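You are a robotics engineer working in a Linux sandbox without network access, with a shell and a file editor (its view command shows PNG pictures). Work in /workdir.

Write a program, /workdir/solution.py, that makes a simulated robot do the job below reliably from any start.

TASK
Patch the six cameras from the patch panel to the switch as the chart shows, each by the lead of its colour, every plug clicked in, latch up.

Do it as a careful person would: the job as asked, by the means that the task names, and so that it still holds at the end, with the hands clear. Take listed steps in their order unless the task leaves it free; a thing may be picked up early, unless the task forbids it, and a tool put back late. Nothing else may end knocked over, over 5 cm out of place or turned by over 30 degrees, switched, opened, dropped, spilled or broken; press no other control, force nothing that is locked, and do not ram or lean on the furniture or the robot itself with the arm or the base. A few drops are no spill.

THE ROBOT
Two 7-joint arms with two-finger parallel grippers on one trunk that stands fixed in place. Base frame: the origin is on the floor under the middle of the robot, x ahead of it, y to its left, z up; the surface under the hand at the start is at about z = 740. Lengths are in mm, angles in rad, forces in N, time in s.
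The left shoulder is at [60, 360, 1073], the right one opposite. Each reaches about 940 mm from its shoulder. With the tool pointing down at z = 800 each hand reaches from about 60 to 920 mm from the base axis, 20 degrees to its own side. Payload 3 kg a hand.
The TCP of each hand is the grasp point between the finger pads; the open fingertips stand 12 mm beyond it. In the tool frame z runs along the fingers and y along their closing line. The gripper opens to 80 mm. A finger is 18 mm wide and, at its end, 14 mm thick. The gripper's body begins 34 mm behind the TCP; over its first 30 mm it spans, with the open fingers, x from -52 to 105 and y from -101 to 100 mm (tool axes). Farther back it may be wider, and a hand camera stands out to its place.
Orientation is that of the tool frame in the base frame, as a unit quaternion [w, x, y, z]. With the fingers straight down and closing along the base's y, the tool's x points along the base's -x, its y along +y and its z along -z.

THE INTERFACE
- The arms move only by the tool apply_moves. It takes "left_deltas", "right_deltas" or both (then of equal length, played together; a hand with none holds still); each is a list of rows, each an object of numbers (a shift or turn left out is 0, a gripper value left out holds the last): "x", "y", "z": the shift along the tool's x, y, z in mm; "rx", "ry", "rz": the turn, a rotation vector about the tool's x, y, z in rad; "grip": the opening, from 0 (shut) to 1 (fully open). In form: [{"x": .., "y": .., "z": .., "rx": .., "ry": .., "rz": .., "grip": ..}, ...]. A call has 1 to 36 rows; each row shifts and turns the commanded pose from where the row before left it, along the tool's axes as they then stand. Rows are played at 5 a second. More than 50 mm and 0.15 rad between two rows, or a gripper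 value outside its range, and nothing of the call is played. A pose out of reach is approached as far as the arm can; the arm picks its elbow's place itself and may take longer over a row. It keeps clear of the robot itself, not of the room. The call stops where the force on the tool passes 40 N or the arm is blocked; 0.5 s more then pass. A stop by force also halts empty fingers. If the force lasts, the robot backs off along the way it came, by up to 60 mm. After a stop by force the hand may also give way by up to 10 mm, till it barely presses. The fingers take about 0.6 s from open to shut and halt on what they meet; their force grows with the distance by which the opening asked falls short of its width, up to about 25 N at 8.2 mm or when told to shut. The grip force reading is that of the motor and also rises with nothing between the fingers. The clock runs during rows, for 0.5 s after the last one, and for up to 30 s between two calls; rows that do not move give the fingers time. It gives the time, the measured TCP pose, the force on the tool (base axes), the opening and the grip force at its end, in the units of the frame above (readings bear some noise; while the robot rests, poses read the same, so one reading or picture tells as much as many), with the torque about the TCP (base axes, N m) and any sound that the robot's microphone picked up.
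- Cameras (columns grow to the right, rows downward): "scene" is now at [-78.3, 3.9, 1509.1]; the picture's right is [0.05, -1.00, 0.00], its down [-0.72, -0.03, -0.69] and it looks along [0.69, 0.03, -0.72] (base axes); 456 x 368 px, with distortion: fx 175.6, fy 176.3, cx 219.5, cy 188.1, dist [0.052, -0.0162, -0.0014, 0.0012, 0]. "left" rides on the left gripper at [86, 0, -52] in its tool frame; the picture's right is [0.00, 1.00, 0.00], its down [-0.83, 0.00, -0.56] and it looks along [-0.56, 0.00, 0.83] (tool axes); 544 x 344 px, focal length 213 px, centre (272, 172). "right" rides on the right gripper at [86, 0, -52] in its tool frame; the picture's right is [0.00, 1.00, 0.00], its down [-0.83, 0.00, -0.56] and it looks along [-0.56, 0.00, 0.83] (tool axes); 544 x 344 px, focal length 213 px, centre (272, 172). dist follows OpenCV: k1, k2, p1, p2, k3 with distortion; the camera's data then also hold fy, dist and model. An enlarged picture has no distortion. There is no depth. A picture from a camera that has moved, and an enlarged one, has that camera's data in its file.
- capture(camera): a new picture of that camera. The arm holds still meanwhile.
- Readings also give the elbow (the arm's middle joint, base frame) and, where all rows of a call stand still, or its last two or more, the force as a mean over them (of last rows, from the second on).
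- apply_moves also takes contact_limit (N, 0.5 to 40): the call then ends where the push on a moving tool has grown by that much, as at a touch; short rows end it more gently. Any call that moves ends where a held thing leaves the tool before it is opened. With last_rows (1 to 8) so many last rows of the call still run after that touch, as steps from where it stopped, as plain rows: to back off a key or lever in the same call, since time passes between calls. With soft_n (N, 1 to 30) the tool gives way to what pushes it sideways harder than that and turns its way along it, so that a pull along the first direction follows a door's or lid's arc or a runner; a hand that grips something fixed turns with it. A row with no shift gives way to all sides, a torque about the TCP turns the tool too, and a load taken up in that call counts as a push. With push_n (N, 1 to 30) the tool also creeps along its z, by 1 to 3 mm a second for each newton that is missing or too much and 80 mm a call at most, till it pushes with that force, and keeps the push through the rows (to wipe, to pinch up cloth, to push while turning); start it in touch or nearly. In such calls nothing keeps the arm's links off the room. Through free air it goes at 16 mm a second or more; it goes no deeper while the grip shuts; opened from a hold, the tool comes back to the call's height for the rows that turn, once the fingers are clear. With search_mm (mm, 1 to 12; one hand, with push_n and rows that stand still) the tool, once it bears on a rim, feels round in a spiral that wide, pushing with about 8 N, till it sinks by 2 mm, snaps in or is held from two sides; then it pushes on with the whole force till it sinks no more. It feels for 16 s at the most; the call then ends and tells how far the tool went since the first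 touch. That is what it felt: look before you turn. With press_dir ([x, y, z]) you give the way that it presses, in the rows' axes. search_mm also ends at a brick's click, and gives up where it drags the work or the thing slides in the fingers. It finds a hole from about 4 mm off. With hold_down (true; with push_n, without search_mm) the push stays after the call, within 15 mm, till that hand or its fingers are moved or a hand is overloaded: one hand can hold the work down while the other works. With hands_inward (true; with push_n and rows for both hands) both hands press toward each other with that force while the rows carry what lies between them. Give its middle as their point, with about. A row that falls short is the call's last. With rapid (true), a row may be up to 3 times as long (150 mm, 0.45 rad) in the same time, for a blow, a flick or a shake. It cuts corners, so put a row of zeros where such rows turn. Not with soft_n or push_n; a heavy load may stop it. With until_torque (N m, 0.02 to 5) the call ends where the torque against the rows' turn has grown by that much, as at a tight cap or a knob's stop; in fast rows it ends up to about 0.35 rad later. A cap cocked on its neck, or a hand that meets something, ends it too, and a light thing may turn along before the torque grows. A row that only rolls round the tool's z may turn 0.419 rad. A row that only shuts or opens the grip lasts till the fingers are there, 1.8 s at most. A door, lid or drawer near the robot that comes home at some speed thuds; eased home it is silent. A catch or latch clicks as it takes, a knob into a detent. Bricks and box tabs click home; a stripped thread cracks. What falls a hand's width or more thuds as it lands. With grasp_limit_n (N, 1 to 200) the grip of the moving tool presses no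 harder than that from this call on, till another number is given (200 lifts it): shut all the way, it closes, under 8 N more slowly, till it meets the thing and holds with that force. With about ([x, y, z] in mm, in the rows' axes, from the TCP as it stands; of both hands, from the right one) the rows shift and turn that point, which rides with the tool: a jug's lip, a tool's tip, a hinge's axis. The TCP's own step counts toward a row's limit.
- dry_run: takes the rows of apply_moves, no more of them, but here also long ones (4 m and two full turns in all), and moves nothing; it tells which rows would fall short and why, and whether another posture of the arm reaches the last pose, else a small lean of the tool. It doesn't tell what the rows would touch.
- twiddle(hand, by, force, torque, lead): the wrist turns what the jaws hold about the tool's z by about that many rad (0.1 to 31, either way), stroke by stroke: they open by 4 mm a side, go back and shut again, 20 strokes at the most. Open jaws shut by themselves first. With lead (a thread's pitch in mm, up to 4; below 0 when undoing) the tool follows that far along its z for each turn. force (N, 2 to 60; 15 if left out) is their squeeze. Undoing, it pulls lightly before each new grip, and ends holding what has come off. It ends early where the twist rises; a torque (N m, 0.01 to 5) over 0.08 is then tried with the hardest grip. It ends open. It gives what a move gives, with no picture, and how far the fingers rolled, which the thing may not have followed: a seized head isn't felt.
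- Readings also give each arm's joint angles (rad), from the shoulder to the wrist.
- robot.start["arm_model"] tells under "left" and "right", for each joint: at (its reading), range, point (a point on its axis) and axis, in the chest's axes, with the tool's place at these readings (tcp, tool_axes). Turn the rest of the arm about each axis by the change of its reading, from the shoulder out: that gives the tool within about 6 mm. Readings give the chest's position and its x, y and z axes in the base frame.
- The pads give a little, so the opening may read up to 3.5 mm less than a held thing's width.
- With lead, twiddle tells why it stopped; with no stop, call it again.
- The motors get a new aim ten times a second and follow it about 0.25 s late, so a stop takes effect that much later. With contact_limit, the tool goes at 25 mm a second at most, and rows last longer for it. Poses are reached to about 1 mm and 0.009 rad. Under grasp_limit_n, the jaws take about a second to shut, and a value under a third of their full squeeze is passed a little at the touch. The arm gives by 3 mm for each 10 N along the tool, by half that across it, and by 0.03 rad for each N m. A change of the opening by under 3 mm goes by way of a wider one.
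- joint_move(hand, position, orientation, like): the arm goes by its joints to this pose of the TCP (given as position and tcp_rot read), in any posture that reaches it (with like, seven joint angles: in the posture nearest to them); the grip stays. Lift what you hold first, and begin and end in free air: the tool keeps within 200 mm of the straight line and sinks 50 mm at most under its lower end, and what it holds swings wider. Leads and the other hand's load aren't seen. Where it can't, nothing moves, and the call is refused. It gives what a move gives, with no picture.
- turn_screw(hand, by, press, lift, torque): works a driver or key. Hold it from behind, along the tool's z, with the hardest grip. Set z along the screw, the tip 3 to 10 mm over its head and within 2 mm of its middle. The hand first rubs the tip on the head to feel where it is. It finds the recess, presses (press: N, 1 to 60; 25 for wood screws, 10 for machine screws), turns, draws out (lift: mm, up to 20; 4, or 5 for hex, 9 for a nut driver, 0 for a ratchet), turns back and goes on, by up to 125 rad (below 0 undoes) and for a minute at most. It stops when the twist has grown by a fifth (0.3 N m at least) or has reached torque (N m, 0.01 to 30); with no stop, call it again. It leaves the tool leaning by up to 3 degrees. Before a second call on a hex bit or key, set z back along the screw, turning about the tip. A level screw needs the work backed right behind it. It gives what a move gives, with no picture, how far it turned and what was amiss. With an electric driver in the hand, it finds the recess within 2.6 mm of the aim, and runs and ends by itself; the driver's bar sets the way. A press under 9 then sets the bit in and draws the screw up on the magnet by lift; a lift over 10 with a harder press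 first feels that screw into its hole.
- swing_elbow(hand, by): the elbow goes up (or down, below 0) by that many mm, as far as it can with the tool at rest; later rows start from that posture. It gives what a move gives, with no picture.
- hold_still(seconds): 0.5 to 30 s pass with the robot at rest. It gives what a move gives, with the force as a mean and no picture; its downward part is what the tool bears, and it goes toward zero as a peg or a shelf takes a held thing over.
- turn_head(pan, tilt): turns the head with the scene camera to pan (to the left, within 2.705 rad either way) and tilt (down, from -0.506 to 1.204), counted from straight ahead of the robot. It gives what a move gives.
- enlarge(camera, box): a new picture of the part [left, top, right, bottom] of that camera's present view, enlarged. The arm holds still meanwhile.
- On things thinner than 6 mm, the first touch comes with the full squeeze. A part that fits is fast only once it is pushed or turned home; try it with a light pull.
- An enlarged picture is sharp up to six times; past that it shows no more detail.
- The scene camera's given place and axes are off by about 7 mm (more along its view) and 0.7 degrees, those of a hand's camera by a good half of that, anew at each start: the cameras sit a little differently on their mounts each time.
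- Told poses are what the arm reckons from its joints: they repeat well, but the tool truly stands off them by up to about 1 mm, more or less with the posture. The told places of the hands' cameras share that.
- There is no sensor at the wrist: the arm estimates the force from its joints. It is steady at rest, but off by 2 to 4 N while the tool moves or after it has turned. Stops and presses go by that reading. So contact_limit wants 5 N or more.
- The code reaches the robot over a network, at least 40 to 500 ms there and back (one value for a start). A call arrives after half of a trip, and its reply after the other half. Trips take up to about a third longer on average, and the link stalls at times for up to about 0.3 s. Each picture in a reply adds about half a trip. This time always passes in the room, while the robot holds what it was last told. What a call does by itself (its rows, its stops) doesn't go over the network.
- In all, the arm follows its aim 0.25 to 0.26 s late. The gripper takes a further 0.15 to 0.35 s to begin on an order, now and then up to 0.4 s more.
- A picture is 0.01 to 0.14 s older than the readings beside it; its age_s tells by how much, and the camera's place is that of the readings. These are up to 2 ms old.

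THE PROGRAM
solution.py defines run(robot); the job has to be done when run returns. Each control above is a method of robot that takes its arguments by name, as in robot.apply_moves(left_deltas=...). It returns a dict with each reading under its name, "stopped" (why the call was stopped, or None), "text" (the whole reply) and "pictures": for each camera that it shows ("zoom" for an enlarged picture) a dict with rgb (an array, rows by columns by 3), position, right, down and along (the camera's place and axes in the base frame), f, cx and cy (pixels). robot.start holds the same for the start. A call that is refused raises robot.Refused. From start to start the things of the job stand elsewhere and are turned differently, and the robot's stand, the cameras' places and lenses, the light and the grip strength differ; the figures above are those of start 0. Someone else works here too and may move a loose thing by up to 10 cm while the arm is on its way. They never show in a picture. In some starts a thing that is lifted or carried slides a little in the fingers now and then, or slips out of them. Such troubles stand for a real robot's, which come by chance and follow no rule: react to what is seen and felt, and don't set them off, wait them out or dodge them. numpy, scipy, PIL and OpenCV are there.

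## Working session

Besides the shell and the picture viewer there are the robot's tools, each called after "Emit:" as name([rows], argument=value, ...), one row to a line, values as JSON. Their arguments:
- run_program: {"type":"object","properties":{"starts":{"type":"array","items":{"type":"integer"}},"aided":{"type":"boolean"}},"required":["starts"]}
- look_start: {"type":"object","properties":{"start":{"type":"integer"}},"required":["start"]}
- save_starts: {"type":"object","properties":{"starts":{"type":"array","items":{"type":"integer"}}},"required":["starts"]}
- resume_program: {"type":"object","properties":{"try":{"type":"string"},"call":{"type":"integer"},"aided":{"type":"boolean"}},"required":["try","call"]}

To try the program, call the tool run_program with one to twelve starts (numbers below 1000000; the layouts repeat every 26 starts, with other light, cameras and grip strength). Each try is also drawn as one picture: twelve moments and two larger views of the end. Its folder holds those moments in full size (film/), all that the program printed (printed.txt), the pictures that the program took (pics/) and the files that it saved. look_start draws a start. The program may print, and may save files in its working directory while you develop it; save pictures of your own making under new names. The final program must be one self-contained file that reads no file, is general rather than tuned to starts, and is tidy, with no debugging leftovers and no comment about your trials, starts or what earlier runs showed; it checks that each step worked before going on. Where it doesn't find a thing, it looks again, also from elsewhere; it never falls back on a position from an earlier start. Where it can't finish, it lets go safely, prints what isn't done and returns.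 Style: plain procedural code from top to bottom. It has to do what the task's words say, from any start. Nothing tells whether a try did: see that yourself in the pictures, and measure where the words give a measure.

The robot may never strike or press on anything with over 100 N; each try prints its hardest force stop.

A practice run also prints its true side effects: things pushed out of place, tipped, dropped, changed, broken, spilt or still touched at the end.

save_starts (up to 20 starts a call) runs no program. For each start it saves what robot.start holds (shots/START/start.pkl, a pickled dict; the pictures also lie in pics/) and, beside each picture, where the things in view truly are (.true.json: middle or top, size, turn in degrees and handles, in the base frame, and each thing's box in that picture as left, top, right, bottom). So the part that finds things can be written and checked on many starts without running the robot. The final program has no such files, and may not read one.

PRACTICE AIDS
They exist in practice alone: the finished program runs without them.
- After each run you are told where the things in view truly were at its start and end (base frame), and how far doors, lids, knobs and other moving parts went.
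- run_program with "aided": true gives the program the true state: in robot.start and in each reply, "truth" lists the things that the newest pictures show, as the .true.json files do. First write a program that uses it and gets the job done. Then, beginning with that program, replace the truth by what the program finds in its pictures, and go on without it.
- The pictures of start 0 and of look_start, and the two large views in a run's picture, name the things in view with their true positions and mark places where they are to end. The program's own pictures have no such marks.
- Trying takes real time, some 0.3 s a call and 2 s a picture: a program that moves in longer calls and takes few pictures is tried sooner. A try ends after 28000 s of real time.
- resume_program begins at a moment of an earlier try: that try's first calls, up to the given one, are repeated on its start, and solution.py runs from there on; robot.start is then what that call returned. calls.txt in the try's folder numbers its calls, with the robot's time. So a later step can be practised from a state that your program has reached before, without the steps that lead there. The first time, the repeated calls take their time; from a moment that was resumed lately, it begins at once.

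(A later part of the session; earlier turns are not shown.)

```bash
cd /workdir/dev; cat src/30_camera.py src/60_leads.py src/65_setup.py
```

```text
# ---------------------------------------------------------------- cameras

def placed(picture, frame, mount):
    """A picture as a camera in the cabinet's frame. mount corrects its told place and axes (mm, degrees)."""
    axes = np.column_stack([picture['right'], picture['down'], picture['along']])
    eye, axes = into_frame(frame, picture['position'] + axes @ mount[:3], axes @ turned(np.radians(mount[3:])))
    return {'eye': eye, 'axes': axes, 'f': picture['f'], 'rgb': picture['rgb'],
            'centre': np.array([picture['cx'], picture['cy']]) - .5}


def project(camera, points):
    seen = (points - camera['eye']) @ camera['axes']
    return camera['centre'] + camera['f'] * seen[..., :2] / np.maximum(seen[..., 2:], 1)


def sample(camera, image, points, border=cv2.BORDER_CONSTANT):
    """What an image of that camera holds at a two-dimensional array of points."""
    return cv2.remap(image, project(camera, points).astype(np.float32), None, cv2.INTER_LINEAR, borderMode=border)


def grid(origin, right, down, columns, rows):
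    return origin + columns[None, :, None] * right + rows[:, None, None] * down


def face_view(camera, columns, rows):
    """The cabinet's face in grey, seen straight on: columns run to the right, rows down from the rims."""
    return sample(camera, camera['rgb'], grid(RIM_Z * Z, -Y, -Z, columns, rows)).mean(2, dtype=np.float32)


def picture_of(hand, box):
    reply = state['robot'].enlarge(camera=hand, box=[int(edge) for edge in box])
    state['truth'] = reply.get('truth')  #dev
    return reply['pictures']['zoom']


def look(hand, points):
    """A picture from where the hand is, enlarged to just hold the points."""
    place, axes = into_frame(state['frame'][hand], *told(hand))
    camera = {'eye': place + axes @ [86, 0, -52], 'axes': axes @ [[0, -.83, -.56], [1, 0, 0], [0, -.56, .83]],
              'f': 213, 'centre': np.array([272, 172])}
    pixels = np.clip(project(camera, np.reshape(points, (-1, 3))), 10, [534, 334])
    picture = picture_of(hand, np.r_[pixels.min(0) - 10, pixels.max(0) + 10])
    return placed(picture, state['frame'][hand], state['mount'][hand])


def chroma(rgb):
    """Colour without brightness, as a complex number whose angle is the hue."""
    red, green, blue = np.moveaxis(np.log(np.float32(rgb) + 8), -1, 0)
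    return (red - green) / 2 ** .5 + 1j * (red + green - 2 * blue) / 6 ** .5


# ---------------------------------------------------------------- seeing the leads

def ground_x(camera):
    """The x at which each pixel's line of sight meets the mat's level."""
    rows, columns = np.indices(camera['rgb'].shape[:2])
    rays = (np.dstack([columns, rows, 0 * rows]) + np.r_[-camera['centre'], camera['f']]) @ camera['axes'].T
    return camera['eye'][0] + rays[..., 0] * camera['eye'][2] / np.maximum(-rays[..., 2], 1)


def ground_colour(rgb, on_mat, size):
    """The colour of the lit mat or table round each pixel."""
    rows, columns = np.indices(on_mat.shape)
    # Black and white specks stand in for the other ground: they leave a median as it is. More white ones lift it.
    specks = np.uint8(255 * ((rows + columns) % 2))[..., None]
    ground = rgb.copy()
    for region in (on_mat, ~on_mat):
        own = np.where(region[..., None], rgb, specks)
        own[(columns + 2 * rows) % 5 == 0] = 255
        ground[region] = cv2.medianBlur(own, size)[region]
    return ground


def with_maps(camera, grey, up_to_x=-4):
    """The camera with a map for each lead: how far each pixel stands out from the ground in that colour."""
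    rgb = cv2.GaussianBlur(camera['rgb'], (0, 0), .6)
    scale, far = camera['f'] / camera['eye'][2], ground_x(camera)
    ground = ground_colour(rgb, far > MAT_FRONT - 3, min(2 * int(25 * scale) + 1, 151))
    tint, ground_tint = chroma(rgb) - grey, chroma(ground) - grey
    ways = np.complex64([*COLOURS.values(), TABLE_TINT])[:, None, None] + 1e-3 - ground_tint
    shares = (tint - ground_tint) / ways
    nearest = abs((shares - np.clip(shares.real, .4, 1.2)) * ways).argmin(0)
    maps = {colour: (2.5 * shares[i].real - .55) * (nearest == i) for i, colour in enumerate(COLOURS)}
    lighter = (rgb.sum(2) + 24.) / (ground.sum(2) + 24.) - 1
    white = np.minimum(lighter / (.15 + abs(ground_tint)) - .25, 2 - abs(tint - WHITE_TINT) / .12)
    maps['white'] = cv2.morphologyEx(white, cv2.MORPH_CLOSE, np.ones((2 * int(.9 * scale) + 1,) * 2))
    return dict(camera, maps={colour: np.float32(np.clip(part, 0, far < up_to_x)) for colour, part in maps.items()})


def plug_axes(plug):
    """A plug is [x, y, z, heading, rise, roll] of its boot's middle; its x points to the tip, its z to the latch."""
    return Rotation.from_euler('ZYX', plug[3:] * [1, -1, 1], degrees=True).as_matrix()


def drawn(camera, plug, top_only=False):
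    """Where the plug would show in the picture, by the labels of its parts."""
    canvas, axes = np.zeros(camera['rgb'].shape[:2], np.uint8), plug_axes(plug)
    for label, corners in PLUG_PARTS:
        points = plug[:3] + corners @ axes.T
        if top_only:
            points[:, 2] -= 1.6 * np.minimum(corners[:, 1:] @ axes[2, 1:], 0)
        cv2.fillConvexPoly(canvas, cv2.convexHull(np.int32(16 * project(camera, points))), label, cv2.LINE_8, 4)
    return canvas


def ground_at(places):
    """The height of the mat or the table under each place."""
    return np.where((places[..., 0] > MAT_FRONT) & (abs(places[..., 1]) < MAT_SIDE), 0, -MAT_THICKNESS)


def search_plugs(camera, colour):
    """What may be loose plugs of that colour, the likeliest first, as (likeness, plug)."""
    places = grid(0 * X, -Y, -X, np.arange(-400, 400, 1.5), np.arange(0, 530, 1.5))
    own, white = (sample(camera, camera['maps'][name], places) for name in (colour, 'white'))
    above = {'eye': 1500 * Z, 'axes': np.column_stack([-Y, -X, -Z]), 'f': 1000, 'centre': np.array([26, 26]),
             'rgb': np.zeros((53, 53))}
    headings, scores = np.arange(0, 360, 10), []
    for heading in headings:
        parts = drawn(above, np.array([0, 0, 0, heading, 0, 0.]))
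        offsets = grid(0 * X, -Y, -X, *[1.5 * np.arange(-26, 27)] * 2)
        along, across = offsets @ ahead(heading), abs(offsets @ ahead(heading + 90))
        flanks, cable, latch = (parts == 1) & (across > 3), (parts == 1) & (along < -15), parts == 2
        beside = (across > np.interp(along, [-24, -5], [5, 9])) & (across < 13) & (abs(along) < 32)
        beyond = (along > (30 if colour == 'white' else 16)) & (along < 38) & (across < 6)
        kernel = sum(weight * part / part.sum() for weight, part in
                     ((.6, flanks), (.25, cable), (-.6, beside), (-.35, beyond)))
        scores.append(cv2.filter2D(own, -1, kernel) + cv2.filter2D(white, -1, .15 * latch / latch.sum()))
    best, found = np.max(scores, 0) * (places[..., 0] > -498), []
    while best.max() > .3 and len(found) < 5:
        row, column = np.unravel_index(best.argmax(), best.shape)
        place, heading = places[row, column], headings[np.argmax([score[row, column] for score in scores])]
        lifted = place + (camera['eye'] - place) * (ground_at(place) + 5) / camera['eye'][2]
        found.append((float(best.max()), np.r_[lifted, wrapped(heading), 0, 0]))
        best[np.linalg.norm(places - place - np.clip((places - place) @ ahead(heading), -40, 25)[..., None]
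                            * ahead(heading), axis=2) < 11] = 0
    return found


def likeness(cameras, colour, plug):
    """How well the pictures show a plug there: about 1 if they do, below 0 if they do not."""
    total = 0
    for camera in cameras:
        parts = drawn(camera, plug, top_only=colour == 'white')   # white's shaded sides are as grey as the mat
        for label, name in ((1, colour), (2, 'white')):
            shown = camera['maps'][name][parts == label]
            total += (1.6 * shown.sum() - .6 * shown.size) / camera['plug_area']
        total -= 1.6 * camera['maps'][colour][parts == 3].sum() / camera['plug_area']
    return total / len(cameras)


def around(camera, plug):
    """The part of a camera's maps that lies round a plug, at about two pixels a millimetre."""
    scale = 2.2 * ((plug[:3] - camera['eye']) @ camera['axes'][:, 2]) / camera['f']
    shift = 110 - scale * project(camera, plug[:3])
    maps = {name: cv2.GaussianBlur(cv2.warpAffine(part, np.c_[scale * np.eye(2), shift], (220, 220)), (0, 0), 1.2)
            for name, part in camera['maps'].items()}
    near = dict(camera, maps=maps, rgb=maps['white'], f=scale * camera['f'], centre=scale * camera['centre'] + shift)
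    return dict(near, plug_area=np.count_nonzero(drawn(near, plug) % 3) + 1)


def climb(score, values, steps):
    """Improve the values by ever smaller steps, which are the rows of steps and the sums of two of them."""
    moves = [sign * step for step in steps for sign in (1, -1)]
    pairs = [first + second for first, second in itertools.combinations(moves, 2) if np.any(first + second)]
    best = score(values)
    for size in (1, .5, .25, .12):
        for _ in range(12):
            before = best
            for choices in (moves, pairs):
                for step in choices if best == before else ():
                    trial = score(values + size * step)
                    if trial > best:
                        best, values = trial, values + size * step
            if best == before:
                break
    return best, values


def fit_plug(cameras, colour, plug):
    """The pose near plug that two or more pictures show best, and its likeness."""
    near = [around(camera, plug) for camera in cameras]
    to_eye = np.mean([camera['eye'] for camera in cameras], 0) - plug[:3]
    steps = np.diag([2., 2, 0, 6, 8, 24])
    steps[2, :3] = 3 * to_eye / to_eye[2]

    def score(pose):
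        sunk = max(0, ground_at(pose) + 4 - pose[2])
        return likeness(near, colour, pose) - .01 * sunk - (pose[4] / 150) ** 2

    _, plug = climb(score, plug, steps[:4])
    plug = max((np.r_[plug[:5], roll] for roll in range(-180, 180, 20)), key=score)
    fit, plug = climb(score, plug, steps)
    return np.r_[plug[:5], wrapped(plug[5])], fit


def shown_at(cameras, colour, places):
    """How plainly all cameras show that colour at a two-dimensional array of places."""
    return np.min([sample(camera, camera['maps'][colour], places) for camera in cameras], 0)


def trace_cable(cameras, colour, start):
    """Follow a cable away from its plug while the pictures show it. Points are [x, y, z, heading to the plug]."""
    soft = [cv2.GaussianBlur(camera['maps'][colour], (0, 0), 1.3 * camera['f'] / camera['eye'][2]) for camera in cameras]
    bends, climbs = np.array(list(itertools.product((-18, -9, -3, 0, 3, 9, 18), (-1.5, 0, 1.5)))).T
    paths, sums, support = np.array([[start]]), np.zeros(1), np.ones((1, 1))
    for _ in range(16):
        headings = paths[:, -1, 3:] + bends
        places = paths[:, -1:, :3] - 6 * ahead(headings) + climbs[:, None] * Z
        places[..., 2] = np.maximum(places[..., 2], ground_at(places) + 2.5)
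        shown = np.mean([sample(camera, image, places) for camera, image in zip(cameras, soft)], 0)
        totals = sums[:, None] + shown - (bends / 35) ** 2 - .02 * abs(climbs) - .001 * places[..., 2]
        kept = np.unravel_index(np.argsort(-totals, axis=None)[:300], totals.shape)
        paths = np.concatenate([paths[kept[0]], np.c_[places[kept], headings[kept]][:, None]], 1)
        sums, support = totals[kept], np.c_[support[kept[0]], shown[kept]]
    last = np.flatnonzero(support[0] > .6 * np.median(support[0, 1:6]) + .05)[-1]
    return paths[0, :last + 1]


def crowding(cameras, spot, opening):
    """The share of the fingers' footprints that is taken, when they come down round a spot [x, y, z, heading]."""
    sides = np.arange(opening / 2 - 1, opening / 2 + 15)
    footprints = grid(spot[:3], ahead(spot[3]), ahead(spot[3] + 90), np.arange(-10., 11), np.r_[-sides, sides])
    column = np.vstack([footprints + height * Z for height in range(-2, 40, 3)])
    shown = np.max([shown_at(cameras, colour, column) for colour in COLOURS], 0)
    return np.mean((shown.reshape(-1, *footprints.shape[:2]).max(0) > .6) | (ground_at(footprints) > spot[2] - 1))


def free_place(camera, wish):
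    """The pose nearest to wish where a plug would lie in the open, in the middle of the table."""
    places = grid(0 * X, X, Y, np.arange(-420, -149, 4.), np.arange(-170, 171, 4.))
    taken, cost = np.max(list(camera['maps'].values()), 0), np.linalg.norm(places[..., :2] - wish[:2], axis=2)
    for along, aside in itertools.product(range(-40, 31, 4), range(-30, 31, 4)):
        near = places + along * ahead(wish[3]) + aside * ahead(wish[3] + 90)
        cost += 40 * (sample(camera, taken, near) > .6) + 5 * (ground_at(near) != ground_at(places))
    place = places.reshape(-1, 3)[cost.argmin()]
    return np.r_[place[:2], ground_at(place) + 5, wish[3], 0, 0]

# ---------------------------------------------------------------- getting to know the place

def find_cabinet():
    """Set both hands' frames roughly on the cabinet. False if it does not show from anywhere."""
    park('right', 340)
    for pose in ([-200, -20, 200, 0, 30], [-150, -20, 160, -10, 30], [-150, 80, 160, 0, 30], [-260, 0, 180, 0, 35]):
        move('left', (pose, 45), opening=80, rest=2)
        fit, frame = search_cabinet(picture_of('left', [72, 20, 472, 273]), state['frame']['left'][2])
        log('cabinet', round(float(fit), 2), frame)  #dev
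        if fit > .42:
            state['frame'] = {hand: frame for hand in SIDE}
            return True
    return False


def calibrate(hand):
    """Fit a hand's frame and camera mount to its pads and the jacks; give the labels of its own jacks, or None."""
    side, guess = SIDE[hand], state['frame'][hand]
    own = np.arange(PANEL_JACKS) if hand == 'left' else np.arange(PANEL_JACKS, len(JACKS))
    park(OTHER[hand])
    move(hand, ([-130, 90 * side, 230, 0, 35], 45), opening=80, rest=2)
    picture, (place, axes) = picture_of(hand, [112, 142, 432, 344]), told(hand)
    corners = np.array([[.7, -width_of(hand) / 2, 16], [.7, width_of(hand) / 2, 16]])
    pads, sightings = (picture, place + corners @ axes.T, find_pads(picture)), []
    for x, y, z, yaw, pitch in ([-55, 100, 150, 0, 5], [-65, 140, 115, -40, 20], [-65, 60, 115, 30, 20],
                                [-35, 105, 100, 0, 35]):
        move(hand, ([x, y * side, z, yaw * side, pitch], 30), rest=2)
        picture = picture_of(hand, [72, 20, 472, 273])
        state['frame'][hand], state['mount'][hand] = fit_frame(guess, pads, sightings)
        sightings.append((picture, *find_rims(placed(picture, state['frame'][hand], state['mount'][hand]), 10)))
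    state['frame'][hand], state['mount'][hand] = frame, mount = fit_frame(guess, pads, sightings)
    log('calibrated', hand, [len(s[1]) for s in sightings], frame.round(2).tolist(), mount.round(2).tolist()); keep('cal_' + hand, (guess, pads, sightings))  #dev
    if sum(len(places) for _, places, _ in sightings) < 16:
        state['frame'][hand] = guess
        return None
    high = placed(sightings[0][0], frame, mount)
    mat = sample(high, high['rgb'], grid(0 * X, -X, side * Y, np.arange(40, 130), np.arange(0, 220)))
    state['grey'][hand] = chroma(np.median(mat, (0, 1)))
    labels = []
    for jacks in np.split(own, 2):
        camera = look(hand, grid(RIM_Z * Z, Y, Z, JACKS[jacks[[0, -1]]] + [12, -12], np.array([10, 24])))
        labels += [label_of(camera, jack) for jack in jacks]
    return labels


def read_chart(hand, labels):
    """The two jacks of each colour, or None if the chart cannot be read."""
    park(OTHER[hand])
    for pose in ([-110, -20, 215, 0, 35], [-60, -40, 200, 0, 40], [-160, 0, 240, 0, 35]):
        move(hand, (pose, 30), rest=2)
        entries = []
        for shift in CHART_HALVES:
            camera = look(hand, grid(CHART_FOOT, -Y, CHART_UP, np.array([-200, -8]) + shift, np.array([40, 135])))
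            entries += [chart_entry(camera, CHART_FOOT - shift * Y + way * CHART_UP) for way in CHART_ROWS]
        chart, fit = match_chart(entries, labels)
        if fit > .8:
            return chart
    return None
```

```bash
cd /workdir/dev; cat src/70_looking.py src/75_laying.py
```

```text
# ---------------------------------------------------------------- looking for plugs

def survey(hand, x=-250, y=0):
    """A wide picture of the leads on and near a hand's side of the table."""
    travel(hand, [x, y * SIDE[hand], 300, -90 * SIDE[hand], -22], rest=2)
    camera = placed(picture_of(hand, [100, 0, 444, 217]), state['frame'][hand], state['mount'][hand])
    keep('survey', (camera, state['grey'][hand], state['frame'][hand], state['truth']))  #dev
    state['overview'] = with_maps(camera, state['grey'][hand])
    return state['overview']


def in_a_jack(plug):
    """Whether what seems a loose plug is rather one that has been seated."""
    return any(plug[0] > -60 and abs(plug[1] - JACKS[jack]) < 14 and (plug[2] > 25 or abs(wrapped(plug[3])) > 140)
               for jack in state['seated'])


def loose_plugs(colour, count, mistakes):
    """Where count plugs of a lead seem to lie, apart from the places that were mistaken for one."""
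    own, found = state['owner'][colour], []
    for hand, viewpoint in itertools.product((own, OTHER[own]), [(-250, 0), (-190, 150)]):
        sightings = sorted(found + search_plugs(survey(hand, *viewpoint), colour), key=lambda seen: -seen[0])
        found = []
        for score, plug in sightings:
            others = mistakes + [kept for _, kept in found]
            if not in_a_jack(plug) and all(np.linalg.norm(plug[:2] - other[:2]) > 12 for other in others):
                found.append((score, plug))
        log('  seen', colour, *['%.2f %s' % (a, p[[0, 1, 3]].astype(int)) for a, p in found[:4]])  #dev
        if sum(score > .48 for score, _ in found) >= count:
            break
    return [plug for _, plug in found[:count]]


def stereo(hand, place, yaw, pitch=0, **options):
    """Two close pictures of a place, taken side by side."""
    cameras = []
    for aside in (-35, 35):
        travel(hand, np.r_[(place + aside * ahead(yaw + 90))[:2], 125, yaw, pitch], rest=2)
        corners = grid(place, ahead(yaw), ahead(yaw + 90), np.array([-70, 70]), np.array([-60, 60]))
        cameras.append(with_maps(look(hand, corners), state['grey'][hand], **options))
    return cameras


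def inspect(hand, colour, guess, yaw, pitch=0):
    """Look closely at what seemed a plug. Gives its pose, or None, and the two cameras."""
    cameras = stereo(hand, guess[:3] - 15 * ahead(guess[3]), yaw, pitch)
    keep('inspect_' + colour, ([{k: v for k, v in c.items() if k != 'maps'} for c in cameras], state['grey'][hand], state['frame'][hand], state['truth'], guess))  #dev
    plug, fit = best_plug(cameras, colour, guess)
    log('  inspected', colour, plug, 'fit %.2f' % fit, 'guess', guess[[0, 1, 3]], true_plug(hand, colour, plug))  #dev
    return (plug if fit > .25 and not in_a_jack(plug) else None), cameras


def best_plug(cameras, colour, guess):
    """The plug near a guess, whichever way round it lies, and its likeness."""
    seen = [plug for _, plug in search_plugs(cameras[1], colour) if np.linalg.norm(plug[:2] - guess[:2]) < 25]
    starts = [guess, guess + [0, 0, 0, 180, 0, 0]] + seen[:1]
    plug, fit = max((fit_plug(cameras, colour, start) for start in starts), key=lambda found: found[1])
    plug[3] = wrapped(plug[3], guess[3])
    return plug, fit


def seat_of(jack):
    return np.array([SEATED_X, JACKS[jack], JACK_Z, 0, 0, 0])


def hand_for(jack):
    return min(SIDE, key=lambda hand: np.linalg.norm(from_shoulder(hand, seat_of(jack))))


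def plug_in_jack(colour, jack):
    """The plug of that colour that sticks in a jack, however far, or None."""
    cameras = stereo(hand_for(jack), seat_of(jack)[:3] - 30 * X, 0, 12, up_to_x=np.inf)
    near = [around(camera, seat_of(jack)) for camera in cameras]
    plugs = [seat_of(jack) + np.r_[shift, 0, 0, 0] for shift in itertools.product(range(-14, 3), (-1, 0, 1), (-1, 1))]
    plug = max(plugs, key=lambda plug: likeness(near, colour, plug))
    log('  in jack', colour, jack, (plug - seat_of(jack))[:3], '%.2f' % likeness(near, colour, plug)); keep('jack_%s_%d' % (colour, jack), ([{k: v for k, v in c.items() if k != 'maps'} for c in cameras], state['grey'][hand_for(jack)]))  #dev
    return plug if likeness(near, colour, plug) > .2 else None


# ---------------------------------------------------------------- laying leads out

def easy_yaw(hand, heading):
    """Of the two yaws that set the fingers across a heading, the one that suits the wrist."""
    return wrapped(2 * heading, -120 * SIDE[hand]) / 2


def come_down(hand, pose, opening):
    """Lower the fingers from above to a pose just over the ground, the last bit slowly."""
    return (travel(hand, raised(pose), opening=opening)
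            and move(hand, (raised(pose, max(pose[2] + 22, 62 if pose[0] > -100 else 0)), 20))
            and move(hand, (pose + [0, 0, 4, 0, 0], 5), (pose, 1.4), contact_limit=12))


def let_go(hand, opening):
    """Open the fingers and rise. Once over the neighbours they open wide, so that no lead stays caught in them."""
    grip(hand, opening)
    nudge(hand, 15 * Z, 5, contact_limit=12)
    grip(hand, 70)
    rise(hand)


def cable_spot(cameras, colour, plug, turn):
    """The best spot [x, y, z, heading] for the fingers on the cable behind a plug, and their pose there."""
    cable = trace_cable(cameras, colour, np.r_[plug[:3] - 26 * plug_axes(plug)[:, 0], plug[3]])
    choices = []
    for index, spot in enumerate(cable[min(1, len(cable) - 1):]):
        ground = ground_at(grid(spot[:3], X, Y, np.array([-22, 22]), np.array([-22, 22]))).max()
        pose = np.r_[spot[:2], max(ground + 12.8, spot[2] + 5), spot[3] + turn, 0]
        cost = crowding(cameras, spot, CABLE_OPENING) + .015 * index + (not clears_cabinet(pose))
        choices.append((cost, spot, pose))
    log('  cable', len(cable), np.array([100 * c[0] for c in choices]).astype(int), min(choices, key=lambda choice: choice[0])[1])  #dev
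    return min(choices, key=lambda choice: choice[0])[1:]


def swing(pose, plug, goal):
    """Poses that take a hand along with a plug to goal, round the bend of its lead."""
    poses = []
    bend, new_bend = (end[:3] * [1, 1, 0] - LEG * ahead(end[3]) for end in (plug, goal))
    for share in (1 / 3, 2 / 3, 1):
        turn = share * wrapped(goal[3] - plug[3])
        place = bend + share * (new_bend - bend) + turned(np.radians(turn) * Z) @ (pose[:3] - bend)
        poses.append(np.r_[place, pose[3] + turn, pose[4]])
    return poses


def rake(hand, spot, plug, goal):
    """With shut fingers, draw a cable out from where the hand has no room to grasp it."""
    place = spot[:3] - 12 * ahead(spot[3]) + 17 * X
    pose = np.array([min(place[0], -48 if state['seated'] else -25), place[1], 15.6, 0, 28])
    if come_down(hand, pose, 0):
        way = swing(pose - [9, 0, 0, 0, 0], plug, goal)
        move(hand, *[(np.r_[stop[:3], 0, 28], 8) for stop in way], contact_limit=10)
    nudge(hand, [3, 0, 20], 10)
    rise(hand)


def lay_out(hand, cameras, colour, plug, goal):
    """Take a plug by its cable and lay it down at goal."""
    spot, pose = cable_spot(cameras, colour, plug, easy_yaw(hand, plug[3]) - plug[3])
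    if not clears_cabinet(pose):
        rake(hand, spot, plug, goal)
        return
    if come_down(hand, pose, CABLE_OPENING) and 1.5 < grip(hand, 0) < 7:
        way = swing(pose, plug, goal)
        height, guard = (pose[2] + 45, {'contact_limit': 10}) if state['seated'] else (pose[2] + 12, {})
        ground = ground_at(grid(way[-1][:3], X, Y, np.array([-22, 22]), np.zeros(1))).max()
        move(hand, (raised(pose, height), 12), *[(raised(stop, height), 25) for stop in way],
             (raised(way[-1], ground + 20), 12), (raised(way[-1], ground + 14.5), 3), **guard)
    let_go(hand, 26)


def roll_upright(hand, cameras, colour, plug):
    """Roll the cable under a fingertip till its plug lies with the latch up."""
    spot, pose = cable_spot(cameras, colour, plug, easy_yaw(hand, plug[3]) - plug[3])
    stroke = CABLE * np.radians(plug[5]) * ahead(spot[3] + 90)
    pose[:3] = spot[:3] + 7 * ahead(spot[3] + 90) - stroke / 4 + 16 * Z
    if come_down(hand, pose, 0):
        play(hand, [{'x': 0}] * 5, state['aim'][hand], push_n=5)
        nudge(hand, stroke, 1, push_n=5)
    rise(hand)


def spread(hand):
    """Fan out the plugs on a hand's side toward the robot, and note how far out each lead lies."""
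    camera, side = survey(hand), SIDE[hand]
    seen = [(colour, plug) for colour in COLOURS for score, plug in search_plugs(camera, colour)[:2]
            if score > .42 and plug[1] * side > 0]
    for (colour, guess), (x, y, heading) in zip(sorted(seen, key=lambda found: found[1][0]), FAN):
        log('SPREAD', colour, 't', state['reading']['t'])  #dev
        state['owner'][colour], state['lies_at'][colour] = hand, x
        goal = np.array([x, y * side, 0, heading * side])
        worker = OTHER[hand] if cramped(hand, goal) else hand
        plug, cameras = inspect(worker, colour, guess, easy_yaw(worker, guess[3]))
        if plug is not None:
            lay_out(worker, cameras, colour, plug, goal)
```

```bash
cd /workdir/dev; cat src/80_plugging.py src/90_job.py e4.py build.py ed.py
```

```text
# ---------------------------------------------------------------- plugging in

def boot_pose(plug, turn, lean):
    """The pose that holds a plug's boot. turn is the yaw against the plug; the fingers lean toward its tip."""
    lean = np.clip(lean + plug[4], -16, 16)
    reach_down = 12 * np.cos(np.radians(lean)) + 9 * abs(np.sin(np.radians(lean)))
    above = max(ground_at(plug) + .8 - plug[2], -4.8) + reach_down
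    place = plug[:3] + above * (Z - np.tan(np.radians(lean)) * ahead(plug[3]))
    return np.r_[place, plug[3] + turn, -lean if turn else lean]


def carried(pose, plug, goal):
    """The hand's pose once the plug, which it holds at pose, lies level at goal."""
    offset = (pose[:3] - plug[:3]) @ plug_axes(np.r_[plug[:5], 0]) * [1, 0, 1]
    turn = 180 * round((pose[3] - plug[3]) / 180)
    return np.r_[goal[:3] + plug_axes(goal) @ offset, goal[3] + turn, pose[4] + (plug[4] if turn else -plug[4])]


def choose_hold(plug, jack):
    """A hand, turn and lean with which both the plug and the jack are in reach, or None."""
    nearer = 'left' if jack < PANEL_JACKS else 'right'
    for hand in (nearer, OTHER[nearer]):
        park(OTHER[hand])
        for turn, lean in itertools.product((0, -180 * SIDE[hand]), (8, 15)):
            pose = boot_pose(plug, turn, lean)
            home = carried(pose, plug, seat_of(jack))
            overturned = raised(pose) + [0, 0, 0, 6 * np.sign(plug[3]), 0]
            if (abs(pose[3] + 45 * SIDE[hand]) < 172 and clears_cabinet(pose)
                    and in_reach(hand, overturned, pose, raised(pose), raised(home), home + [12, 0, 0, 0, 0])):
                return hand, turn, lean
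    return None


def holds_boot(hand):
    return 11 < width_of(hand) < 14


def held_view(hand):
    """The fine detail of what lies between the fingertips."""
    place, axes = into_frame(state['frame'][hand], *told(hand))
    points = place + grid(8 * Z, Y, np.array([.57, 0, .82]), np.arange(-4, 4, .15), np.arange(-12, 12, .15)) @ axes.T
    camera = look(hand, points)
    grey = np.log(sample(camera, camera['rgb'], points).mean(2, dtype=np.float32) + 10)
    keep('held', (camera, grey, place, axes, state['truth'], state['frame'][hand]))  #dev
    return cv2.GaussianBlur(grey, (0, 0), 1.5) - cv2.GaussianBlur(grey, (0, 0), 8)


def has_slid(hand, first_view):
    match = cv2.matchTemplate(held_view(hand), first_view[10:-10, 3:-3], cv2.TM_CCOEFF_NORMED)
    log('  held match %.2f' % match.max(), cv2.minMaxLoc(match)[3])  #dev
    return match.max() < .3


def feel_into(hand, home):
    """Feel the held plug into its jack till it clicks and withstands a light pull."""
    for width, lift in ((3, 0), (5, 0), (5, 3), (5, -3)):
        move(hand, (home + [-17, 0, lift, 0, 0], 4), rest=1, contact_limit=15)
        way_in = state['aim'][hand][1].T @ ahead(state['frame'][hand][3])
        play(hand, [{'x': 0}], state['aim'][hand], push_n=7, search_mm=width, press_dir=way_in.tolist())
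        clicked, deepest = 'snap' in state['reading']['text'], pose_of(hand)
        nudge(hand, -5 * X, .6, contact_limit=7)
        fast = pose_of(hand)[0] > deepest[0] - 2.5
        log('  FELT', hand, 'yaw', round(home[3]), 'click', clicked, 'off', deepest - home, 'pulled %.1f' % (deepest[0] - pose_of(hand)[0]), 'w', width_of(hand))  #dev
        if not holds_boot(hand):
            return False
        if fast and (clicked or deepest[0] > home[0] - 2.5):
            move(hand, (deepest, 1))
            return True
        move(hand, (np.r_[home[0] - 20, pose_of(hand)[1:3], home[3:]], 3), contact_limit=20)
    return False


def plug_in(hand, plug, pose, jack):
    """Take a plug at pose and click it into the jack. If that fails, the plug is laid down in the open."""
    arrived = come_down(hand, pose, BOOT_OPENING)
    if not (arrived and grip(hand, 0) and holds_boot(hand)):
        let_go(hand, BOOT_OPENING)
        return False
    pose, first_view = np.r_[pose_of(hand)[:3], pose[3:]], held_view(hand)
    home = carried(pose, plug, seat_of(jack))
    before = home - [26, 0, 0, 0, 0]
    move(hand, (pose + [0, 0, 15, 0, 0], 8), (raised(pose), 20), (raised(before), 25), rest=2)
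    if holds_boot(hand) and not has_slid(hand, first_view):
        move(hand, (before + [0, 0, 16, 0, 0], 14), (before, 5))
        if holds_boot(hand) and feel_into(hand, home):
            let_go(hand, 16)
            return True
    log('  FAILED to plug in; width', width_of(hand))  #dev
    if width_of(hand) > 1.5:
        down = carried(pose, plug, free_place(state['overview'], seat_of(jack))) + [0, 0, 3, 0, 0]
        travel(hand, raised(down))
        move(hand, (down, 5), contact_limit=8)
    let_go(hand, 16)
    return False


def patch(colour, jacks):
    """Work on a lead till it sits in both of its jacks, or the tries run out."""
    mistakes = []
    for _ in range(10):
        empty = [jack for jack in jacks if jack not in state['seated']]
        if empty: log('PATCH', colour, empty, 't', state['reading']['t']); keep('state', {k: v for k, v in state.items() if k not in ('robot', 'overview')})  #dev
        guesses = loose_plugs(colour, len(empty), mistakes) if empty else []
        if not guesses:
            return
        guess = max(guesses, key=lambda plug: plug[0])
        # The plug turns toward the cabinet away from the side on which the rest of its lead lies.
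        if len(empty) == 2:
            side = SIDE[state['owner'][colour]]
            jack = empty[side < 0]
        else:
            jack = empty[0]
            side = -1 if jack < PANEL_JACKS else 1
        guess[3] = wrapped(guess[3], -80 * side)
        hold = choose_hold(guess, jack)
        log('  hold', hold, 'jack', jack)  #dev
        hand = hold[0] if hold else 'left' if guess[1] > 0 else 'right'
        plug, cameras = inspect(hand, colour, guess, guess[3] + hold[1] if hold else easy_yaw(hand, guess[3]))
        if plug is None:
            mistakes.append(guess)
            continue
        mistakes = []
        plug[4] *= abs(plug[4]) > 7
        log('  crowding %.2f' % crowding(cameras, plug, BOOT_OPENING))  #dev
        if not hold or abs(plug[4]) > 18 or crowding(cameras, plug, BOOT_OPENING) > .08:
            lay_out(hand, cameras, colour, plug, free_place(state['overview'], plug))
        elif abs(plug[5]) > 35:
            roll_upright(hand, cameras, colour, plug)
        elif plug_in(hand, plug, boot_pose(plug, *hold[1:]), jack):
            state['seated'].add(jack)


# ---------------------------------------------------------------- the job

def get_ready():
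    """Find the cabinet, calibrate both hands and read the chart. Gives the chart, or None."""
    for _ in range(2):
        if find_cabinet():
            labels = [calibrate(hand) for hand in SIDE]
            chart = None if None in labels else read_chart('right', labels[0] + labels[1])
            if chart:
                return chart
    return None


def run(robot):
    state.update(robot=robot, reading=robot.start, grey={}, mount={}, seated=set(),
                 frame={hand: np.array([760., 0, 748, 0]) for hand in SIDE},
                 owner=dict.fromkeys(COLOURS, 'left'), lies_at=dict.fromkeys(COLOURS, 0))
    state['aim'] = {hand: told(hand) for hand in SIDE}
    chart = get_ready()
    log(chart)  #dev
    if not chart:
        print('Nothing is patched: the cabinet or its chart could not be made out.')
        return
    for hand in ('right', 'left'):
        spread(hand)
    for colour in sorted(chart, key=state['lies_at'].get, reverse=True):
        patch(colour, chart[colour])
    for hand, ys in (('left', (164, 80)), ('right', (-38, -150))):  #dev
        for y in ys: keep('final', ([{k: v for k, v in c.items() if k != 'maps'} for c in stereo(hand, np.array([-40, y, 38.]), 0, 8)], state['grey'][hand], state['frame'][hand], state['truth']))  #dev
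    survey('right'); survey('left')  #dev
    for hand in SIDE:
        park(hand)
    log('END', sorted(state['seated']), state['reading']['t'])  #dev

def run(robot):
    state.update(robot=robot, reading=robot.start, grey={}, mount={}, seated=set(),
                 frame={hand: np.array([760., 0, 748, 0]) for hand in SIDE},
                 owner=dict.fromkeys(COLOURS, 'left'), lies_at=dict.fromkeys(COLOURS, 0))
    state['aim'] = {hand: told(hand) for hand in SIDE}
    get_ready()
    n = int(os.getcwd().split('start')[-1])
    del FAN[4:]
    FAN[3] = (-200, 90, -115)
    hand = 'right' if n == 9 else 'left'
    spread(hand)
    c = survey(hand)
    a, b = ('orange', 'teal') if n == 9 else ('white', 'purple')
    todo = [(a, p) for _, p in search_plugs(c, a)[:2]] + [(b, max([p for _, p in search_plugs(c, b)[:2]], key=lambda p: p[0]))]
    for colour, guess in todo:
        h = OTHER[hand] if cramped(hand, guess) else hand
        for k in range(4):
            log('ROLL', colour, k)
            yaw = easy_yaw(h, guess[3])
            if k in (1, 2) and h == hand: inspect(h, colour, guess, yaw + 180 * SIDE[h])
            plug, cameras = inspect(h, colour, guess, yaw)
            if plug is None: plug = guess.copy()
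            guess = np.r_[plug[:4], 0, 0]
            if k == 3: break
            plug[5] = [90, 90, -180][k] * (1 if n % 2 else -1)
            roll_upright(h, cameras, colour, plug)
import sys, glob, re
# build.py [final] [extra files...]
args = sys.argv[1:]; final = 'final' in args
text = ''.join(open(f).read() for f in sorted(glob.glob('/workdir/dev/src/*.py')))
if final: text = ''.join(l for l in text.splitlines(True) if not l.rstrip().endswith('#dev'))
else: open('/workdir/dev/sol.py', 'w').write(text)
text = text.rstrip('\n') + '\n' + ''.join(open(f).read() for f in args if f.endswith('.py'))
if 'lib' not in args: open('/workdir/solution.py', 'w').write(text)
compile(text, 'solution.py', 'exec'); print(len(text.splitlines()), 'lines')
def sub(p,*pairs):
    p='/workdir/dev/src/'+p
    import glob; p,=glob.glob(p+'*')
    s=open(p).read()
    for a,b in pairs:
        assert a in s,(p,a)
        s=s.replace(a,b)
    open(p,'w').write(s)
```

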